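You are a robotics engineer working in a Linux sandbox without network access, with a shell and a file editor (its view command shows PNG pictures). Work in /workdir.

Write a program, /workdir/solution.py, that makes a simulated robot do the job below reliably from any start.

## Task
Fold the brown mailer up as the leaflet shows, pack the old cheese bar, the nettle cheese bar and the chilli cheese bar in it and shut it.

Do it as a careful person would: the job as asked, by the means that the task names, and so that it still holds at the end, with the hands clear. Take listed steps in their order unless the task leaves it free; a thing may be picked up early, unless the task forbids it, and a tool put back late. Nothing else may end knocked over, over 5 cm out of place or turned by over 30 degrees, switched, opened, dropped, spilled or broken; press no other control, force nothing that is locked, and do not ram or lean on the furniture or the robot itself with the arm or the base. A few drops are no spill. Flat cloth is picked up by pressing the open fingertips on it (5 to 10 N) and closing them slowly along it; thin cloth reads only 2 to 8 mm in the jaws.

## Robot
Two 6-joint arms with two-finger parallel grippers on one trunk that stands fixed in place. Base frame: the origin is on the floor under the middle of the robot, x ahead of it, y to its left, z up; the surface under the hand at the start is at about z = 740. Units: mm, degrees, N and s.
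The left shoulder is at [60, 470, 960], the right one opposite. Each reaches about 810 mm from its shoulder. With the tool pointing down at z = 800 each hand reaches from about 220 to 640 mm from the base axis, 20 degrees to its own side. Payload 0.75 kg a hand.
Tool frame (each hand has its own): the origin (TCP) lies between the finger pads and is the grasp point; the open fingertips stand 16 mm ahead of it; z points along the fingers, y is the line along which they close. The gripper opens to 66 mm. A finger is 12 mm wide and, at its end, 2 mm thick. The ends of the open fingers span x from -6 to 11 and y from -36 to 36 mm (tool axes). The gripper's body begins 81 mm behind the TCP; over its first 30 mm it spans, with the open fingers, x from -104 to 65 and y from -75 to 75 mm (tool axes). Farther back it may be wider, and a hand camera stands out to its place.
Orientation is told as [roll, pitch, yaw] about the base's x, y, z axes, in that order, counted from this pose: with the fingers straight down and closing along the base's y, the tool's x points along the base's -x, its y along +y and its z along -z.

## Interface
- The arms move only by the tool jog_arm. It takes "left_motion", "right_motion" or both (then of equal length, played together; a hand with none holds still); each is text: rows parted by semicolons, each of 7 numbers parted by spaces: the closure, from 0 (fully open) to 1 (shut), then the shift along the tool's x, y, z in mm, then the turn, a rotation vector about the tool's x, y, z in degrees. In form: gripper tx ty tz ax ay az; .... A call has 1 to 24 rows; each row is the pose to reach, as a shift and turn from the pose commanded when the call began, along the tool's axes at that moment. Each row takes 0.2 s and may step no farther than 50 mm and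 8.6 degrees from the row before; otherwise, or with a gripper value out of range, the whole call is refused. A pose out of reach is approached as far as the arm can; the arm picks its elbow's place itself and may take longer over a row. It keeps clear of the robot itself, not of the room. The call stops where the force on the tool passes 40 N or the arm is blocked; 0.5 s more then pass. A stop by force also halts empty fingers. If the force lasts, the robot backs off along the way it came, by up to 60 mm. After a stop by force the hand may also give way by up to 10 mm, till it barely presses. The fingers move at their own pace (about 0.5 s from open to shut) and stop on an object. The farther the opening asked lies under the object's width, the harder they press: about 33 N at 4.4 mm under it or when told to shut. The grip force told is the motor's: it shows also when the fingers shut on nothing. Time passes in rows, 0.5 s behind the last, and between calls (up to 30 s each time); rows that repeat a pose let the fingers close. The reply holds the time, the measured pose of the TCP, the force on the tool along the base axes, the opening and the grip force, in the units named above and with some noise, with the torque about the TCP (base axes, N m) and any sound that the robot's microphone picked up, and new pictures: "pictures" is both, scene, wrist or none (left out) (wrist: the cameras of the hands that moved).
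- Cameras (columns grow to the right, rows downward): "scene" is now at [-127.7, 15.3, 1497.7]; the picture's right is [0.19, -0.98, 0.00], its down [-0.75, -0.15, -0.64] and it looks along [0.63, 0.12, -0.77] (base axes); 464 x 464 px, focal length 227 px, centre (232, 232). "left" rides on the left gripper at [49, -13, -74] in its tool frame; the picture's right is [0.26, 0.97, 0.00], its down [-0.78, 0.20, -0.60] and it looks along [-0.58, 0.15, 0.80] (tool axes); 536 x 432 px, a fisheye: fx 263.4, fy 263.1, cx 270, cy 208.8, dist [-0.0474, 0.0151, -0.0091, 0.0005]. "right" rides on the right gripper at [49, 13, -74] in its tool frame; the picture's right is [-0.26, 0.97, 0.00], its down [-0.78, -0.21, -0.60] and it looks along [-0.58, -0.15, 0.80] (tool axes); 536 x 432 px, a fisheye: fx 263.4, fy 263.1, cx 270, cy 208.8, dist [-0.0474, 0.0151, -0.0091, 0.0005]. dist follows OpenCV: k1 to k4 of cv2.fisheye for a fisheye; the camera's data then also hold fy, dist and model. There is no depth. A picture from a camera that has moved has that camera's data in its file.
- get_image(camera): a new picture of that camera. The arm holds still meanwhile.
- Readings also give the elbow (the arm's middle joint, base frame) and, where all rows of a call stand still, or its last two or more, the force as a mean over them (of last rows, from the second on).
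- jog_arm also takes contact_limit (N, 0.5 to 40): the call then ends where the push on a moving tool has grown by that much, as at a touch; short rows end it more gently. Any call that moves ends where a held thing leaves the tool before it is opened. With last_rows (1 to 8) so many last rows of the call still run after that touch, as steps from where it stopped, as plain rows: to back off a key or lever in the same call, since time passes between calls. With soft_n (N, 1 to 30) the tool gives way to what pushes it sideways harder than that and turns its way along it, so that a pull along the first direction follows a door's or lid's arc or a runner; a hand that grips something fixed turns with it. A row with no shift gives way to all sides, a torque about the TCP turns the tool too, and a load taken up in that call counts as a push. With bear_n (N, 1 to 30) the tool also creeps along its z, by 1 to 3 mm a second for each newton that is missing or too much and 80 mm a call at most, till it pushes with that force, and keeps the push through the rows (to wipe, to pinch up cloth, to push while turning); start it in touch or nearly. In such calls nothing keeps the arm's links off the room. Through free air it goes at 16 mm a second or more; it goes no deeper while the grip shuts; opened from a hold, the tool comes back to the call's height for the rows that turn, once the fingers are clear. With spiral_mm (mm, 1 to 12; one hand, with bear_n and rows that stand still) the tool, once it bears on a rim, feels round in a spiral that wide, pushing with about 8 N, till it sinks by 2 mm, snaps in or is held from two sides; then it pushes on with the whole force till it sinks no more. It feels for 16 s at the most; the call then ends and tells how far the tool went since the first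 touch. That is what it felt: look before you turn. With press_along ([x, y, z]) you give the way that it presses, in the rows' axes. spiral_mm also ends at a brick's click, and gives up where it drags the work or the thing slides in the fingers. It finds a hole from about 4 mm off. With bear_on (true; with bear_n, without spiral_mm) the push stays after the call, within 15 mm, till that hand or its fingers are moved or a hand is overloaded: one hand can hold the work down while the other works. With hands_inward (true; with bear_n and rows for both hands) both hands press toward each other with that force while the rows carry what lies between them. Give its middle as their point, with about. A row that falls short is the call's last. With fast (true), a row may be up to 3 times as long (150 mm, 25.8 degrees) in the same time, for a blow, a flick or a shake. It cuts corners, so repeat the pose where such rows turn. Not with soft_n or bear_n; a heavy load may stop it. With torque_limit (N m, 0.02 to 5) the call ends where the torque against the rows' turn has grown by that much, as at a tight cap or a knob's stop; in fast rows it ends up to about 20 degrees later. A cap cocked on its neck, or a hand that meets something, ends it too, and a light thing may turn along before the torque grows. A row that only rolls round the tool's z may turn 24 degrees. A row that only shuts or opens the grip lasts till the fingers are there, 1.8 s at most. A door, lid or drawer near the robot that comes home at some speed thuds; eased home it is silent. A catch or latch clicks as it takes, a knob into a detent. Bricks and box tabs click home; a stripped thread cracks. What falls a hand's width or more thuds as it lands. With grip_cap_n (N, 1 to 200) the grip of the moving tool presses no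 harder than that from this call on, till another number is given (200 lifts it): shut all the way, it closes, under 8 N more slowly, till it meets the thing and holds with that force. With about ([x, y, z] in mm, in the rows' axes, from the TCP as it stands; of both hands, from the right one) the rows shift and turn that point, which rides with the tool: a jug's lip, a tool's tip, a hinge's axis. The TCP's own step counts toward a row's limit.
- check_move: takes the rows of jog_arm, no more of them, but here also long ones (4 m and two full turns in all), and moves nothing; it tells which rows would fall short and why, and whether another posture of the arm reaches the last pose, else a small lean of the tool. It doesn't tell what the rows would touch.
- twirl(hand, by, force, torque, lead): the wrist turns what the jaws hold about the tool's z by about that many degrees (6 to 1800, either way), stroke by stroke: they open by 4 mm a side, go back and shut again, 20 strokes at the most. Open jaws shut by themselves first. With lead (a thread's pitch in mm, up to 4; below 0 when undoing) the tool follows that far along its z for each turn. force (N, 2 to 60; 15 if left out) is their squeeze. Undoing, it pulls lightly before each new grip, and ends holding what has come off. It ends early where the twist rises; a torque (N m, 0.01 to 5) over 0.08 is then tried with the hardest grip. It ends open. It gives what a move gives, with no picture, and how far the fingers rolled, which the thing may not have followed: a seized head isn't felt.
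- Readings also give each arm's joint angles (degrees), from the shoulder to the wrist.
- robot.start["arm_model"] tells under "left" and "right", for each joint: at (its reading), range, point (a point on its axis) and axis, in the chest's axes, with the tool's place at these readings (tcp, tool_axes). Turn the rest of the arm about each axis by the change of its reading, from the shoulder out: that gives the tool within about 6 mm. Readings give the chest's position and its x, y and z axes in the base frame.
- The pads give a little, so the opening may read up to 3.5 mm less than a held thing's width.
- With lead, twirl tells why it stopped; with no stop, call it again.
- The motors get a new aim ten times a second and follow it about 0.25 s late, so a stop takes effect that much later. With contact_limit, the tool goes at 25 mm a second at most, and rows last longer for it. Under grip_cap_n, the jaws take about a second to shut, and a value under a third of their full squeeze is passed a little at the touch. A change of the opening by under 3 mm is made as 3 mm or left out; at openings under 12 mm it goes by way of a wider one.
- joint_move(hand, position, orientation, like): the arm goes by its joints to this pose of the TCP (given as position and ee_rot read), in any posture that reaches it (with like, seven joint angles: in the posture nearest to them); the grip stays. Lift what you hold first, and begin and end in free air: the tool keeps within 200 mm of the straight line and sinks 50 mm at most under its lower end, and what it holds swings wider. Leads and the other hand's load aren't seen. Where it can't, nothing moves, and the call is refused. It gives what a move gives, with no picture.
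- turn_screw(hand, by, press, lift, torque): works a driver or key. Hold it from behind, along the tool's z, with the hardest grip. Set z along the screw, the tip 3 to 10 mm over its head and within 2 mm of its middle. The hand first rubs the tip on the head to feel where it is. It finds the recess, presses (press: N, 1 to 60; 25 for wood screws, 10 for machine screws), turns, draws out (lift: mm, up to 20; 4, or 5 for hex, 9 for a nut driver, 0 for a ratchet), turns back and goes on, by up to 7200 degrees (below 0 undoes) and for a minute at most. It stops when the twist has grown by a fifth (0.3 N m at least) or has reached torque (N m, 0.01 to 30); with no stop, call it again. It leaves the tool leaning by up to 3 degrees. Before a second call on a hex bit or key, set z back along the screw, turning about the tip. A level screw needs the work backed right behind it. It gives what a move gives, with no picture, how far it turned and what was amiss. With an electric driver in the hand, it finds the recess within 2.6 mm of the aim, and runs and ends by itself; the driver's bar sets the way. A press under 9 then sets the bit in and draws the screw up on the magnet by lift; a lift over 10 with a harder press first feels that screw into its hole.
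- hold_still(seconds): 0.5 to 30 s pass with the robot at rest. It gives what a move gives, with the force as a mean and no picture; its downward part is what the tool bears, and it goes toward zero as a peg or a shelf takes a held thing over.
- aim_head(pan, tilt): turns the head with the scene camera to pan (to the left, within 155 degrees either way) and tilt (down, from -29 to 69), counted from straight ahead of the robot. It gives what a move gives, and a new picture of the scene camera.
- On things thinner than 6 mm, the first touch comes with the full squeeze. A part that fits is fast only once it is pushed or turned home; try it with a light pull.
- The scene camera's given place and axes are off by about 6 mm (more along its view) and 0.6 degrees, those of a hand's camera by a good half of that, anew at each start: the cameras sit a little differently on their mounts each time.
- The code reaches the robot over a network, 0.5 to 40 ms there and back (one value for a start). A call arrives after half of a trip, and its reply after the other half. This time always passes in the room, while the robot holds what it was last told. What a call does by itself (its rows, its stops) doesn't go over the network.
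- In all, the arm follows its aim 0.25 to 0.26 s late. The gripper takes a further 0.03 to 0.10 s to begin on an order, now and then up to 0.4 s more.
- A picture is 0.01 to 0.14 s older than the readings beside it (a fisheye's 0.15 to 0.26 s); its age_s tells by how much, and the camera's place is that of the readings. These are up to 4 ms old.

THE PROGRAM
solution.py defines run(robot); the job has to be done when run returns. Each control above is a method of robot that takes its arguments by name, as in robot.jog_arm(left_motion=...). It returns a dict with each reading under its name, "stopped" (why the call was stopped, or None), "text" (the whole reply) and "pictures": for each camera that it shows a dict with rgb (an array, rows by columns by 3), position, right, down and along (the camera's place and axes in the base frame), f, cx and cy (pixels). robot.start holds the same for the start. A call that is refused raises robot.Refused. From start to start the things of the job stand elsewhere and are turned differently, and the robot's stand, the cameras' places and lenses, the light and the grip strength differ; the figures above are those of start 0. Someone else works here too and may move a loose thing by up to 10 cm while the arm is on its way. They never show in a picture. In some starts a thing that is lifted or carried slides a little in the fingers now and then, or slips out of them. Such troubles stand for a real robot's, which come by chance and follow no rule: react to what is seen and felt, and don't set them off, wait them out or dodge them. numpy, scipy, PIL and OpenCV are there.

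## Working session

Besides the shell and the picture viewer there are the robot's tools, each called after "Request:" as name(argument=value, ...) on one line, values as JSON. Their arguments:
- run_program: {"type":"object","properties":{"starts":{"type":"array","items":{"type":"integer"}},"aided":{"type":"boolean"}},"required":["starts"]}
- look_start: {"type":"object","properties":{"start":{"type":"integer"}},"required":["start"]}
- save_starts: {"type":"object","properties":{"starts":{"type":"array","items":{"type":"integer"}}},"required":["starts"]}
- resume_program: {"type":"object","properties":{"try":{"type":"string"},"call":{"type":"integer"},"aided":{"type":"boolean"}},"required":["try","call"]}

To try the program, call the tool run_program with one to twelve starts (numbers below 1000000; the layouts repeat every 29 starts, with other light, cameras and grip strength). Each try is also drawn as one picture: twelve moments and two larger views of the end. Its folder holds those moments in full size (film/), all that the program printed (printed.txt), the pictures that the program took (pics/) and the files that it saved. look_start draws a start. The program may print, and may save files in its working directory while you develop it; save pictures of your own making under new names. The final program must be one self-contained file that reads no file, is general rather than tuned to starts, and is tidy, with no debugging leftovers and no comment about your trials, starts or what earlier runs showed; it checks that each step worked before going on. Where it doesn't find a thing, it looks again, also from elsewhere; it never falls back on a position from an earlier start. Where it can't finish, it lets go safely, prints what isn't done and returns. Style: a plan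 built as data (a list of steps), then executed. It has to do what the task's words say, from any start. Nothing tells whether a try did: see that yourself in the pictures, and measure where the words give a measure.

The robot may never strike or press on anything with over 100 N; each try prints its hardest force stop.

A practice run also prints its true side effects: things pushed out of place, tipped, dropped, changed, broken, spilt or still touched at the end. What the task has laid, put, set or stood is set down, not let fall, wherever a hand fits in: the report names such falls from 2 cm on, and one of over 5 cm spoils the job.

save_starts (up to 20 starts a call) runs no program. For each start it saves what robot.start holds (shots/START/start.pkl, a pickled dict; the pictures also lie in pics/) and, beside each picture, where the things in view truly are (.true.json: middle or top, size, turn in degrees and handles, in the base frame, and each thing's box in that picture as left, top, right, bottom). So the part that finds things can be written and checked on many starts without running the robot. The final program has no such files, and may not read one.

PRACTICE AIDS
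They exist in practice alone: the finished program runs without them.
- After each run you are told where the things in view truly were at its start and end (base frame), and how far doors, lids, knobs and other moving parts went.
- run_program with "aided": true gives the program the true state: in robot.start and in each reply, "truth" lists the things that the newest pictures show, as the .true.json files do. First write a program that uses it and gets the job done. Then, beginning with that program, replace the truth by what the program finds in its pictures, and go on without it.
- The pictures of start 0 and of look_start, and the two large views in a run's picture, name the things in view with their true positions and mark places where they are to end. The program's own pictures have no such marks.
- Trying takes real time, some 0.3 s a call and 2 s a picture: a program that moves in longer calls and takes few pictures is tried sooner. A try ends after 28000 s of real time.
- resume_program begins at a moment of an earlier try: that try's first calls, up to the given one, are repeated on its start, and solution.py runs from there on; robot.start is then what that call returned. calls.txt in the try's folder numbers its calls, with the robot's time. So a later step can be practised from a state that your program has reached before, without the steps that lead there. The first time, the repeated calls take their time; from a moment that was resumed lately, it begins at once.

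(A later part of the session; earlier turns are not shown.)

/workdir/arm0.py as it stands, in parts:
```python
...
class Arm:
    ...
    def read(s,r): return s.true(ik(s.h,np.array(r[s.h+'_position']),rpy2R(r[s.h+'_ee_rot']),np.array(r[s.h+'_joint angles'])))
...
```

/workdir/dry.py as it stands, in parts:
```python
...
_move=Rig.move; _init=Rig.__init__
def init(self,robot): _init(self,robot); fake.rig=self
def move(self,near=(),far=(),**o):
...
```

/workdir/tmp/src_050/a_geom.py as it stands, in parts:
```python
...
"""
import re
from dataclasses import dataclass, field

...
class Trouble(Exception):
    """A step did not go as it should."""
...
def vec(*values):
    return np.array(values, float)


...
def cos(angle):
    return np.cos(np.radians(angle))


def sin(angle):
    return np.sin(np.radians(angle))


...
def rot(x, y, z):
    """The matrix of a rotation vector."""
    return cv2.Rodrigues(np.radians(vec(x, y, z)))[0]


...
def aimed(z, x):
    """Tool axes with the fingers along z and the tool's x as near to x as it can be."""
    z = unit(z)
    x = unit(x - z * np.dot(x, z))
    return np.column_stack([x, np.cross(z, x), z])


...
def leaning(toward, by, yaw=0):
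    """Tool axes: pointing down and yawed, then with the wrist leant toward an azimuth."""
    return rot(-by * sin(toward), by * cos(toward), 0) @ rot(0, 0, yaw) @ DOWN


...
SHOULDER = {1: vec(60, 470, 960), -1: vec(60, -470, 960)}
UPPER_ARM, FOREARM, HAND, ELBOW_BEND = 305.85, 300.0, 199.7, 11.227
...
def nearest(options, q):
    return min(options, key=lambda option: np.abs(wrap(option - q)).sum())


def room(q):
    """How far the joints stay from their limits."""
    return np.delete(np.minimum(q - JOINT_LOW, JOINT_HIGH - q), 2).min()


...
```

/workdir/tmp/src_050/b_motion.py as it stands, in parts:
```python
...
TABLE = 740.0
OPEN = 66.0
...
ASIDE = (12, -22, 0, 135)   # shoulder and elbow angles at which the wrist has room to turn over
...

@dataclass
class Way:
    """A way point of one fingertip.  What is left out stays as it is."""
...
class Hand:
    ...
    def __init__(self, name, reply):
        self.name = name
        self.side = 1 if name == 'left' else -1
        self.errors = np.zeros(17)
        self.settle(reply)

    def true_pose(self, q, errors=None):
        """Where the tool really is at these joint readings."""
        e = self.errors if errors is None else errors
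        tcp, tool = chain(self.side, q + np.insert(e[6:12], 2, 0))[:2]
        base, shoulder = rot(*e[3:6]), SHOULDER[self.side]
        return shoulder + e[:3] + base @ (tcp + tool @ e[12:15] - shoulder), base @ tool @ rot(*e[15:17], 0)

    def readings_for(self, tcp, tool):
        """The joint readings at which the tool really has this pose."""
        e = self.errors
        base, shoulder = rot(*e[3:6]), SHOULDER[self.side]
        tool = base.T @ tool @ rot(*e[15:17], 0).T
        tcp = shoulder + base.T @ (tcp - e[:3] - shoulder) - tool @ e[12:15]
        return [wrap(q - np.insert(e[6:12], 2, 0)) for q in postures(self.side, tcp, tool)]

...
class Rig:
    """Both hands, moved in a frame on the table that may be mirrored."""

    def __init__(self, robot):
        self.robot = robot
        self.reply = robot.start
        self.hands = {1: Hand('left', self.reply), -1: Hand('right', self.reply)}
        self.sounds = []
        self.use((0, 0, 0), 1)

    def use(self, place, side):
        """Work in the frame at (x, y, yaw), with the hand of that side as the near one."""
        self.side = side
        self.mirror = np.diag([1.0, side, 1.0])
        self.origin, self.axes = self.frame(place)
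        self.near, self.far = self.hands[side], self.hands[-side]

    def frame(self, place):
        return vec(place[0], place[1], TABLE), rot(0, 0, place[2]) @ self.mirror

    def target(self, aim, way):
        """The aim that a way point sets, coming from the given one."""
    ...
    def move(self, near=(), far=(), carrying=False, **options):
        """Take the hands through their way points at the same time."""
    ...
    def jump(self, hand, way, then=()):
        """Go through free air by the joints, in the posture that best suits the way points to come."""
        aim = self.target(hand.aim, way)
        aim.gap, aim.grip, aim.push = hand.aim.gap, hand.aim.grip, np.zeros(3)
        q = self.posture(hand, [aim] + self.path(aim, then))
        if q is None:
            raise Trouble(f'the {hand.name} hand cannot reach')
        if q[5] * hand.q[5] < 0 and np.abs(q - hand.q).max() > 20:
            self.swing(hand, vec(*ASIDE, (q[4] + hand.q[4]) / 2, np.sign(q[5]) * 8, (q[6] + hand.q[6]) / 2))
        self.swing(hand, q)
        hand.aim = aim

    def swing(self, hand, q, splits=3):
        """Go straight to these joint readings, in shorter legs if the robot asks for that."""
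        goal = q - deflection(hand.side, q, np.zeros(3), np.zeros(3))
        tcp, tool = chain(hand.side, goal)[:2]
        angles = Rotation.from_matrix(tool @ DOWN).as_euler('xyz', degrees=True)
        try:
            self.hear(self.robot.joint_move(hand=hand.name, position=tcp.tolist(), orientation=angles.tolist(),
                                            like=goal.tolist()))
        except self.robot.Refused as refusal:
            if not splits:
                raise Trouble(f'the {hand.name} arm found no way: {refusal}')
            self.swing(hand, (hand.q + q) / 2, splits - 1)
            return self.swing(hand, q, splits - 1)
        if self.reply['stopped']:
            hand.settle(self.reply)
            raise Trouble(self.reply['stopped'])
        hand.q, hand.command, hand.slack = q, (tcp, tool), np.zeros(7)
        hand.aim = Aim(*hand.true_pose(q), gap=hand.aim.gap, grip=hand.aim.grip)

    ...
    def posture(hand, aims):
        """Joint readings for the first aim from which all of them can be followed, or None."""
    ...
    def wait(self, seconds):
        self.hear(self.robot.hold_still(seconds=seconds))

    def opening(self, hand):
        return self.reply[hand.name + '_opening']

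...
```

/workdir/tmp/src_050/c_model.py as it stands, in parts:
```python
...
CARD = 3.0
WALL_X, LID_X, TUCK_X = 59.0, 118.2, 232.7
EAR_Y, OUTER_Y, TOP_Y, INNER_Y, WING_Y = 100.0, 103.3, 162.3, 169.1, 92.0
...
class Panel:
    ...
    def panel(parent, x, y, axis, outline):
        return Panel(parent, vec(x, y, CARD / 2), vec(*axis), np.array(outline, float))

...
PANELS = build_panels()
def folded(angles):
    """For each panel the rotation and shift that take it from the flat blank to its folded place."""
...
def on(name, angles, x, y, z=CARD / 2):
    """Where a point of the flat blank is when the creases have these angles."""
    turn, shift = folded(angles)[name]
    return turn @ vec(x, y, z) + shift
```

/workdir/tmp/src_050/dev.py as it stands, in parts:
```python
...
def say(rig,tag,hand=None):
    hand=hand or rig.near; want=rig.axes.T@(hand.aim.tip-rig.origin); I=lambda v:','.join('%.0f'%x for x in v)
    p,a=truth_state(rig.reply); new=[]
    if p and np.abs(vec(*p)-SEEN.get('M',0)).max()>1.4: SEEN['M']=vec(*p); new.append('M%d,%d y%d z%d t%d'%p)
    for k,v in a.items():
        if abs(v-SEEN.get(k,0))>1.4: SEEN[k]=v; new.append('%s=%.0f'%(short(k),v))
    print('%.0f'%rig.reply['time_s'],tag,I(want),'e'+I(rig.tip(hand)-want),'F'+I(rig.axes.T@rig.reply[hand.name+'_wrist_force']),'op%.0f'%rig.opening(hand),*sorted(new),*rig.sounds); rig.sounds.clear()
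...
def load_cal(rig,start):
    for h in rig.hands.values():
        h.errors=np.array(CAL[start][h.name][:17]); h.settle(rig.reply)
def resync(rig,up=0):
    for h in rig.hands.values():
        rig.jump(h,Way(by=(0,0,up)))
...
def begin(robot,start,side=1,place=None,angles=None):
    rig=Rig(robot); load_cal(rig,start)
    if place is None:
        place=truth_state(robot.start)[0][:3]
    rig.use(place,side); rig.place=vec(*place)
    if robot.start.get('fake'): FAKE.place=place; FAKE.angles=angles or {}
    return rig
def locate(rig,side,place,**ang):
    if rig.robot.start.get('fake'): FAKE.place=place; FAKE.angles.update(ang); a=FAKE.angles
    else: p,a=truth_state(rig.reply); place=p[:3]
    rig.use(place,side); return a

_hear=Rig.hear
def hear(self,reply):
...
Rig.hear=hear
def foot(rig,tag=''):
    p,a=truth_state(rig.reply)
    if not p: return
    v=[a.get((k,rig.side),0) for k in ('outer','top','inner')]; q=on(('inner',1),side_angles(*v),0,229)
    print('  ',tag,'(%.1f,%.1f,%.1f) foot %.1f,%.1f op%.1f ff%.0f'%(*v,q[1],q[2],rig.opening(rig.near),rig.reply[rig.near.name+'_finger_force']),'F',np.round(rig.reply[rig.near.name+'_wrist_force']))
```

```bash
cd /workdir
python3 - <<'E'
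s=open('src/b_motion.py').read()
s=s.replace('''@dataclass
class Way:''','''BODY = np.array([((-25, -75, -100), (25, 75, -81)), ((-45, -35, -140), (35, 35, -81)), ((-28, -28, -230), (28, 28, -140)),
                 ((-104, -21, -135), (-45, 21, -92)), ((25, -28, -105), (65, 28, -70))], float)
FINGER = np.array([((-4, 0, 3), (12, 8, 16)), ((-11, 0, -14), (15, 16, 3)), ((-23, 0, -81), (22, 27, -14))], float)
LOAD = np.array([((-45, -23, -14), (55, 23, 38))], float)


def clearance(tcp, tool, gap, points, loaded=False):
    """How far a hand stays from some points, and its body from the table."""
    finger = FINGER + (0, gap / 2, 0)
    twin = np.sort(finger * (1, -1, 1), axis=1)
    boxes = np.concatenate([BODY, finger, twin] + [LOAD] * loaded)
    local = (points - tcp) @ tool
    local = local[np.abs(local - (0, 0, -90)).max(1) < 190, None]
    apart = np.linalg.norm(np.maximum(np.maximum(boxes[:, 0] - local, local - boxes[:, 1]), 0), axis=2).min(initial=50)
    return min(apart, tcp[2] - TABLE + (BODY * tool[2]).min(1).sum(1).min())


def outline_points(tcp, tool):
    """Points on a hand, for the other one to keep away from."""
    grid = np.stack(np.meshgrid(*[np.linspace(0, 1, 4)] * 3), -1).reshape(-1, 3)
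    boxes = np.concatenate([BODY, [((-15, -50, -81), (15, 50, 16))]])
    return tcp + (boxes[:, None, 0] + grid * (boxes[:, None, 1] - boxes[:, None, 0])).reshape(-1, 3) @ tool.T


@dataclass
class Way:''')
s=s.replace('''    def __init__(self, robot):
        self.robot = robot
''','''    def __init__(self, robot, scene):
        self.robot, self.scene = robot, scene
''')
s=s.replace('''        self.errors = np.zeros(17)
''','''        self.errors = np.zeros(17)
        self.loaded = False
''')
a=s.index("        if q[5] * hand.q[5] < 0 and"); b=s.index("    def swing(")
s=s[:a]+'''        for stop in self.route(hand, q):
            self.swing(hand, stop)
        hand.aim = aim

    def obstacles(self, hand):
        other = self.hands[-hand.side].aim
        return np.concatenate([self.scene.points(), outline_points(other.tcp, other.tool)])

    def route(self, hand, goal):
        """Joint readings to pass through so that the hand reaches the goal without touching anything."""
        points = self.obstacles(hand)

        def free(q):
            return clearance(*hand.true_pose(q), hand.aim.gap, points, hand.loaded)

        def shifted(q, *shift):
            tcp, tool = hand.true_pose(q)
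            options = hand.readings_for(tcp + shift, tool)
            moved = nearest(options, q) if options else q
            return moved if room(moved) > 2 else q

        def least(stops):
            legs = zip([hand.q] + stops, stops)
            return min(free(q) for a, b in legs for q in np.linspace(a, b, 3 + int(np.abs(b - a).max() / 4))[1:-1])

        turning_over = goal[5] * hand.q[5] < 0 and np.abs(goal - hand.q).max() > 20
        aside = vec(*ASIDE, (goal[4] + hand.q[4]) / 2, np.sign(goal[5]) * 8 if turning_over else goal[5], (goal[6] + hand.q[6]) / 2)
        shifts = [None] + [(x, hand.side * y, z) for x, y, z in ((0, 0, 60), (-20, 90, 40), (-30, 40, 150), (-60, 170, 120))]
        choices = sorted(itertools.product(range(len(shifts)), range(len(shifts)), (1,) if turning_over else (0, 1)),
                         key=lambda choice: choice[0] + choice[1] + 3 * choice[2])
        wanted, best = min(20, free(hand.q), free(goal)) - 2, (-np.inf, None)
        for first, last, detour in choices:
            stops = [shifted(hand.q, *shifts[first])] if first else []
            stops += [aside] * detour + ([shifted(goal, *shifts[last])] if last else []) + [goal]
            best = max(best, (least(stops), stops), key=lambda rated: rated[0])
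            if best[0] >= wanted:
                break
        return best[1]

'''+s[b:]
open('src/b_motion.py','w').write(s)
s=open('src/a_geom.py').read()
s=s.replace("import re\n","import itertools\nimport re\n")
open('src/a_geom.py','w').write(s)
s=open('src/c_model.py').read()
s+='''def spread(outline, step=9):
    """Points all over a flat shape and along its edges."""
    corners = np.array(outline, np.float32)
    grid = itertools.product(*(np.arange(low + step / 2, high, step) for low, high in zip(corners.min(0), corners.max(0))))
    inside = [point for point in grid if cv2.pointPolygonTest(corners, tuple(map(float, point)), False) > 0]
    rim = [point for a, b in zip(corners, np.roll(corners, 1, 0)) for point in np.linspace(a, b, 2 + int(np.linalg.norm(a - b) / step))]
    return np.array(inside + rim, float)


def lifted(points, z):
    return np.column_stack([points, np.full(len(points), z)])


def placed(points, place):
    """Points of a frame on the table, in the base frame."""
    return points @ rot(0, 0, place[2]).T + (place[0], place[1], TABLE)


def rectangle(length, width):
    return np.array([(1, 1), (-1, 1), (-1, -1), (1, -1)]) * (length / 2, width / 2)


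BAR = vec(90, 46, 18)
BAR_POINTS = lifted(spread(rectangle(*BAR[:2])), BAR[2])
PANEL_POINTS = {name: lifted(spread(panel.outline), CARD / 2) for name, panel in PANELS.items()}
BASE_POINTS = np.array([(x, y, 833) for x in (185, 160, 130) for y in range(-600, 601, 12)], float)


@dataclass
class Scene:
    """What is known of the things on the table."""
    place: object = None                            # the mailer's x, y and yaw
    angles: dict = field(default_factory=dict)      # how far its creases are bent
    bars: dict = field(default_factory=dict)        # x, y and yaw of each bar that lies about
    leaflet: np.ndarray = field(default_factory=lambda: np.zeros((0, 3)))

    def mailer_points(self):
        poses = folded(self.angles)
        return placed(np.concatenate([PANEL_POINTS[name] @ poses[name][0].T + poses[name][1] for name in PANELS]), self.place)

    def points(self):
        return np.concatenate([self.mailer_points(), self.leaflet, BASE_POINTS] + [placed(BAR_POINTS, bar) for bar in self.bars.values()])


'''
open('src/c_model.py','w').write(s)
s=open('src/dev.py').read()
s=s.replace("rig=Rig(robot); load_cal(rig,start)","rig=Rig(robot,Scene()); load_cal(rig,start)")
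s=s.replace("rig.use(place,side); rig.place=vec(*place)","rig.use(place,side); rig.scene.place=vec(*place); rig.scene.angles=dict(angles or {})")
s=s.replace("    rig.use(place,side); return a","    rig.use(place,side); rig.scene.place=vec(*place); rig.scene.angles.update(a); return a")
s=s[:s.index('_hear=Rig.hear')]+s[s.index('def foot('):]
open('src/dev.py','w').write(s)
s=open('dry.py').read()
s=s.replace("def init(self,robot): _init(self,robot)","def init(self,robot,scene): _init(self,robot,scene)")
open('dry.py','w').write(s)
E
cat > src/f_pack.py <<'E'


# ---------------------------------------------------------------- the bars

BAR_GRIP = 5        # N; soft food keeps a dent from about 7 N on
GRIP_HEIGHT = 6     # of the fingertips over what the bar lies on


def grasp(lean, yaw):
    """Where the fingertips go and how the tool is turned, in the frame of a bar."""
    return vec(7 * np.tan(np.radians(lean)), 0, GRIP_HEIGHT), leaning(180, lean, yaw)


def plan_grasp(rig, bar, leans):
    """The best way to take a bar: (hand, the frame that the grasp is meant in, lean, yaw), or None."""
    best = (0, None)
    for hand in rig.hands.values():
        points = rig.obstacles(hand)
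        for end, skew, (yaw, lean) in itertools.product((0, 180), (0, -10, 10, -20, 20), leans):
            place = bar + (0, 0, end + skew)
            rig.use(place, hand.side)
            at, turn = grasp(lean, yaw)
            aims = [rig.target(hand.aim, Way(at=at + (0, 0, z), turn=turn, finger=0, gap=OPEN)) for z in (70, 35, 0)]
            q = rig.posture(hand, aims)
            if q is None:
                continue
            stretch = max(np.linalg.norm(aim.tcp - HAND * aim.tool[:, 2] - SHOULDER[hand.side]) for aim in aims)
            free = min(clearance(aim.tcp, aim.tool, OPEN, points) for aim in aims)
            if stretch < 594 and free > 2 and abs(q[5]) > 14:
                score = 200 + 2 * min(free, 15) - 1.5 * abs(skew) - 0.3 * lean - 0.3 * max(stretch - 540, 0) + min(room(q), 15) - 10 * (q[5] < 0)
                best = max(best, (score, (hand, place, lean, yaw)), key=lambda rated: rated[0])
    return best[1]


def take(rig, hand, place, lean, yaw):
    """Grip a bar across its width and lift it."""
    rig.use(place, hand.side)
    at, turn = grasp(lean, yaw)
    down = [Way(at=at + (0, 0, 25), gap=OPEN, time=0.6), Way(at=at, speed=40)]
    rig.jump(hand, Way(at=at + (0, 0, 70), turn=turn, finger=0), down)
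    rig.move(down)
    rig.move([Way(gap=BAR[1], grip=0, time=0.6), Way(time=1.4)], grip_cap_n=BAR_GRIP)
    say(rig, 'grip')
    if abs(rig.opening(hand) - BAR[1]) > 5:
        raise Trouble('the fingers missed the bar')
    hand.loaded = True
    rig.move([Way(by=(0, 0, 15), speed=40), Way(by=(0, 0, 55))], carrying=True)


def put_in(rig, lean, yaw, y):
    """Set the held bar down on the floor of the box, and push it on if its place is near a wall."""
    at, turn = grasp(lean, yaw)
    at = at + (4, np.clip(y, -34, 34), CARD)
    down = [Way(at=at + (0, 0, 80), speed=120), Way(at=at + (0, 0, 12)), Way(at=at - (0, 0, 1), speed=20), Way(time=0.4)]
    rig.jump(rig.near, Way(at=(at[0] - 10, 190, at[2] + 85), turn=turn), down)
    rig.move(down, carrying=True)
    say(rig, 'down')
    rig.near.loaded = False
    rig.move([Way(gap=BAR[1] + 8, time=0.6), Way(time=0.4), Way(by=(0, 0, 24), speed=50)], grip_cap_n=200)
    if abs(y) > 34:
        way = np.sign(y)
        rig.move([Way(at=(at[0], way * 34 - way * 40, at[2] + 24), gap=0, time=0.8), Way(by=(0, 0, -22)),
                  Way(at=(at[0], y - way * (BAR[1] / 2 + 7), at[2] + 2), speed=30), Way(time=0.4), Way(by=(0, -way * 6, 20))])
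    rig.move([Way(at=(at[0] - 15, 0, 100)), Way(at=(at[0] - 25, 200, 120), speed=150)])
    say(rig, 'off')
E
cat > src/g_close.py <<'E'


# ---------------------------------------------------------------- the lid

def crease_tuck(rig):
    """Grip the tuck flap by its end and roll it forward, holding its crease still so that the lid stays up."""
    def roll(lid, tuck, out=0):
        angles = {**rig.scene.angles, 'lid': lid, 'tuck': tuck}
        axes = folded(angles)['tuck'][0] @ aimed(vec(-cos(65), -sin(65), 0), vec(sin(65), -cos(65), 0))
        return Way(at=on('tuck', angles, TUCK_X + 20, 66) - out * axes[:, 2], turn=axes, finger=0)

    bend = [roll(6, 20), roll(10, 50), roll(10, 80), roll(10, 108)]
    rig.jump(rig.near, roll(0, 0, 70), [roll(0, 0)] + bend)
    rig.move([Way(gap=50, time=0.6), roll(0, 0), Way(gap=CARD, grip=0, time=1.0), Way()])
    say(rig, 'clamp')
    rig.move(bend)
    say(rig, 'bent')
    rig.wait(3)
    rig.move([roll(5, 85), roll(0, 64), Way(gap=36, time=0.6), roll(0, 64, 70)])
    say(rig, 'off')


def curl(rig, flap, spot, turn, angles, lid):
    """Way points that take a flap round its crease with the front finger, the other one backing the lid."""
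    ways = []
    for angle in angles:
        state = {**rig.scene.angles, 'lid': np.interp(angle, (60, 110), (lid, 0)), flap: angle}
        at = on(flap, state, *spot, -1)
        axes, shift = folded(state)['lid']
        behind = (at - shift) @ axes[:, 2] / (turn[:, 1] @ axes[:, 2])
        gap = np.clip(behind + np.interp(angle, (90, 120), (12, 0)), 0, OPEN) if angle > 60 else 50
        ways.append(Way(at=at + np.interp(angle, (0, 90), (3, 0)) * vec(1, 0, 0), turn=turn, finger=1, gap=gap, speed=50))
    return ways


def overbend_tuck(rig, over):
    turn = leaning(90, 35, 90)
    ways = curl(rig, 'tuck', (TUCK_X + 36, 20), turn, np.linspace(70, over, 6), 3)
    rig.jump(rig.near, Way(at=ways[0].at + (0, 30, 45), turn=turn, finger=1), ways)
    rig.move([Way(gap=ways[0].gap, time=0.6)] + ways)
    say(rig, 'over')
    rig.wait(8)
    rig.move(ways[-2:0:-1] + [Way(by=(0, 30, 50))])
    say(rig, 'off')


def hold_front(rig):
    """Grip the front wall with the far hand."""
    turn = leaning(-90, 25, -90)
    spot = vec(-WALL_X - 1.5, -15, 24)
    ways = [Way(at=spot + (-2, -25, 55), gap=26, time=0.6), Way(at=spot), Way(gap=CARD, grip=0, time=0.8), Way(push=(0, 0, -6))]
    rig.jump(rig.far, Way(at=spot + (-15, -50, 80), turn=turn, finger=0), ways)
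    rig.move(far=ways)


def let_front_go(rig):
    rig.move(far=[Way(gap=26, push=(0, 0, 0), time=0.6), Way(by=(-3, -25, 55)), Way(by=(-15, -120, 30), speed=150)])


def fold_wing(rig, over):
    turn = leaning(90, 62, 90)
    ways = curl(rig, ('wing', 1), (177, WING_Y + 37), turn, np.linspace(0, over, 9), 6)
    hold_front(rig)
    rig.jump(rig.near, Way(at=ways[0].at + (32, 50, 25), turn=turn, finger=1), ways)
    rig.move([Way(at=ways[0].at + (28, 0, 0), gap=50, time=0.6)])
    for way in ways:
        rig.move([way]); say(rig, 'w')
    rig.wait(8)
    rig.move(ways[-2:3:-1] + [Way(by=(0, 70, 30))])
    let_front_go(rig)
    say(rig, 'off')


def close_lid(rig):
    def push(lid, force=0, off=0):
        angles = {**rig.scene.angles, 'lid': lid}
        if lid > 20:
            angles['back'] = 89
        return Way(at=on('lid', angles, 221, 10, -np.interp(lid, (0, 30), (6, 1)) - off), turn=leaning(90, np.interp(lid, (0, 90), (35, 15)), 90),
                   finger=0, gap=0, push=force * folded(angles)['lid'][0][:, 2], speed=50)

    ways = [push(lid, 1) for lid in (0, 15, 30, 45, 60, 75, 90)] + [push(90, 8), push(91, 18)]
    start = push(0, 0, 18)
    rig.jump(rig.near, Way(at=start.at + (0, 25, 45), turn=start.turn, finger=0), ways)
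    rig.move([Way(gap=0, time=0.8), start])
    for way in ways:
        rig.move([way]); say(rig, 'l')
    rig.wait(8)
    rig.move([push(90), Way(by=(0, 0, 30), speed=30), Way(by=(0, 150, 80), speed=150)], pictures='both')
    say(rig, 'off')
E
cat b.sh; cat > src/x1.py <<'E'
def run(robot):
    A={'back':86,'front':86,**{(k,s):v for s in (1,-1) for k,v in (('back ear',90),('front ear',90),('outer',90),('top',88),('inner',92))}}
    P=(377,20,-2)
    rig=begin(robot,19,side=1,place=P,angles=A); sc=rig.scene
    sc.bars={'old':vec(411,369,-141),'nettle':vec(654,180,-92),'chilli':vec(436,-393,121)}
    if not robot.start.get('fake'): resync(rig)
    LE=[(180,l) for l in (16,22,28)]+[(0,28)]
    for name,y in (('old',-58),('nettle',58),('chilli',0)):
        bar=sc.bars.pop(name)
        g=plan_grasp(rig,bar,LE)
        if g is None:
            g=plan_grasp(rig,bar,[(y_,l) for y_ in (0,180) for l in (34,40,46)]); print(name,'far',g[0].name,g[1:])
            take(rig,*g); at,turn=grasp(*g[2:]); bar=vec(500,300,g[1][2]); rig.use(bar,g[0].side)
            rig.jump(g[0],Way(at=at+(0,0,70),turn=turn)); rig.move([Way(at=at+(0,0,10)),Way(at=at-(0,0,1),speed=20),Way(time=.4)],carrying=True); g[0].loaded=False
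            rig.move([Way(gap=OPEN,time=.6),Way(time=.4),Way(by=(0,0,60))],grip_cap_n=200); say(rig,'moved')
            g=plan_grasp(rig,bar,LE)
        print(name,g[0].name,g[1:])
        take(rig,*g); locate(rig,g[0].side,P); put_in(rig,*g[2:],y*g[0].side)
E
sed -i 's#src/e_\*.py#src/e_*.py src/f_*.py src/g_*.py#' b.sh; cat b.sh; ./b.sh x1.py && time python3 dry.py | cut -c1-220
```

```text
#!/bin/bash
# b.sh exp.py -> solution.py
cd /workdir/src; cat a_geom.py b_motion.py c_model.py $(ls d_*.py e_*.py 2>/dev/null) dev.py "$@" > ../solution.py
#!/bin/bash
# b.sh exp.py -> solution.py
cd /workdir/src; cat a_geom.py b_motion.py c_model.py $(ls d_*.py e_*.py 2>/dev/null) dev.py "$@" > ../solution.pyTraceback (most recent call last):
  File "/workdir/dry.py", line 94, in <module>
    try: G['run'](fake)
         ~~~~~~~~^^^^^^
  File "<string>", line 828, in run
NameError: name 'plan_grasp' is not defined

real	0m0.756s
user	0m0.679s
sys	0m0.098s
```

```bash
cd /workdir && cat b.sh && ls src && wc -l src/*.py && cat src/a_geom.py
```

```text
#!/bin/bash
# b.sh exp.py -> solution.py
cd /workdir/src; cat a_geom.py b_motion.py c_model.py $(ls d_*.py e_*.py 2>/dev/null) dev.py "$@" > ../solution.py
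a_geom.py
b_motion.py
c_model.py
dev.py
e_fold.py
f_pack.py
g_close.py
x1.py
x2.py
  130 src/a_geom.py
  300 src/b_motion.py
  109 src/c_model.py
   58 src/dev.py
  221 src/e_fold.py
   65 src/f_pack.py
   90 src/g_close.py
   18 src/x1.py
   21 src/x2.py
 1012 total
"""Fold a flat mailer blank into a box, pack three cheese bars in it and shut it.

Units are mm, degrees, N and s.  The mailer's frame has its origin on the table under the middle of
the floor panel, X toward the lid and Y to the left.  Steps are written for the left hand ("near")
working on the left side with the right hand ("far") helping, and are mirrored for the other side.
"""
import itertools
import re
from dataclasses import dataclass, field

import cv2
import numpy as np
from scipy.ndimage import map_coordinates
from scipy.optimize import least_squares
from scipy.spatial.transform import Rotation


class Trouble(Exception):
    """A step did not go as it should."""


# ---------------------------------------------------------------- geometry

def vec(*values):
    return np.array(values, float)


def unit(v):
    return np.asarray(v, float) / np.linalg.norm(v)


def cos(angle):
    return np.cos(np.radians(angle))


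def sin(angle):
    return np.sin(np.radians(angle))


def wrap(angle, period=360):
    return (angle + period / 2) % period - period / 2


def rot(x, y, z):
    """The matrix of a rotation vector."""
    return cv2.Rodrigues(np.radians(vec(x, y, z)))[0]


def rotvec(matrix):
    return Rotation.from_matrix(matrix).as_rotvec(degrees=True)


def halfway(a, b):
    """The pose midway between two poses."""
    return (a[0] + b[0]) / 2, a[1] @ rot(*rotvec(a[1].T @ b[1]) / 2)


def aimed(z, x):
    """Tool axes with the fingers along z and the tool's x as near to x as it can be."""
    z = unit(z)
    x = unit(x - z * np.dot(x, z))
    return np.column_stack([x, np.cross(z, x), z])


DOWN = np.diag([-1.0, 1.0, -1.0])


def leaning(toward, by, yaw=0):
    """Tool axes: pointing down and yawed, then with the wrist leant toward an azimuth."""
    return rot(-by * sin(toward), by * cos(toward), 0) @ rot(0, 0, yaw) @ DOWN


# ---------------------------------------------------------------- arm kinematics

SHOULDER = {1: vec(60, 470, 960), -1: vec(60, -470, 960)}
UPPER_ARM, FOREARM, HAND, ELBOW_BEND = 305.85, 300.0, 199.7, 11.227
JOINT_LOW = vec(-175, -104, -1, 2, -175, -105, -175)
JOINT_HIGH = vec(175, 70, 1, 178, 175, 126, 175)
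JOINT_STIFFNESS = vec(70, 255, np.inf, 235, 85, 88, 12)     # N m per radian
JOINT_PLAY = vec(0.14, 0.63, 0, 0.45, 0.3, 0.3, 0.2)        # how far friction holds a joint back


def chain(side, q):
    """The TCP, the tool's axes, and each joint's axis and a point on it."""
    turret = rot(0, 0, -side * q[0])
    elbow = SHOULDER[side] + UPPER_ARM * (turret @ rot(0, q[1] + ELBOW_BEND, 0))[:, 2]
    forearm = turret @ rot(0, q[1] + q[3], 0)
    wrist = elbow + FOREARM * forearm[:, 2]
    rolled = forearm @ rot(0, 0, -side * q[4])
    tool = rolled @ rot(0, q[5], 0) @ rot(0, 0, -side * q[6])
    axes = np.array([-side * turret[:, 2], turret[:, 1], np.zeros(3), turret[:, 1],
                     -side * forearm[:, 2], rolled[:, 1], -side * tool[:, 2]])
    points = np.array([SHOULDER[side]] * 3 + [elbow] + [wrist] * 3)
    return wrist + HAND * tool[:, 2], tool, axes, points


def postures(side, tcp, tool):
    """Both sets of joint angles for a pose (wrist bent either way); none if it is out of reach."""
    span = tcp - HAND * tool[:, 2] - SHOULDER[side]
    length = np.linalg.norm(span)
    if length > UPPER_ARM + FOREARM - 0.5:
        return []
    turret = np.degrees(np.arctan2(span[1], span[0]))
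    elbow = np.degrees(np.arccos((length ** 2 - UPPER_ARM ** 2 - FOREARM ** 2) / (2 * UPPER_ARM * FOREARM)))
    lift = np.degrees(np.arctan2(np.hypot(*span[:2]), span[2])
                      - np.arccos((UPPER_ARM ** 2 + length ** 2 - FOREARM ** 2) / (2 * UPPER_ARM * length)))
    forearm = rot(0, 0, turret) @ rot(0, lift + elbow, 0)
    a, b, c = Rotation.from_matrix(forearm.T @ tool).as_euler('ZYZ', degrees=True)
    arm = [-side * turret, lift - ELBOW_BEND, 0, elbow + ELBOW_BEND]
    return [vec(*arm, -side * a, b, -side * c), vec(*arm, wrap(180 - side * a), -b, wrap(180 - side * c))]


def nearest(options, q):
    return min(options, key=lambda option: np.abs(wrap(option - q)).sum())


def room(q):
    """How far the joints stay from their limits."""
    return np.delete(np.minimum(q - JOINT_LOW, JOINT_HIGH - q), 2).min()


def deflection(side, q, tip, push):
    """How far the joints give under the arm's weight and while the fingertip pushes with a force."""
    tcp, tool, axes, points = chain(side, q)
    drop = np.cross(axes, tcp - points)[:, 2] / 1000
    weight = vec(0, 0.15, 0, 0.35, 0, 0, 0) - vec(0, 1.9, 0, 0, 3.5, 1.3, 0) * drop
    torque = np.cross(axes, tcp + tool @ tip - points) @ push / 1000
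    return weight - np.degrees(torque / JOINT_STIFFNESS)
```

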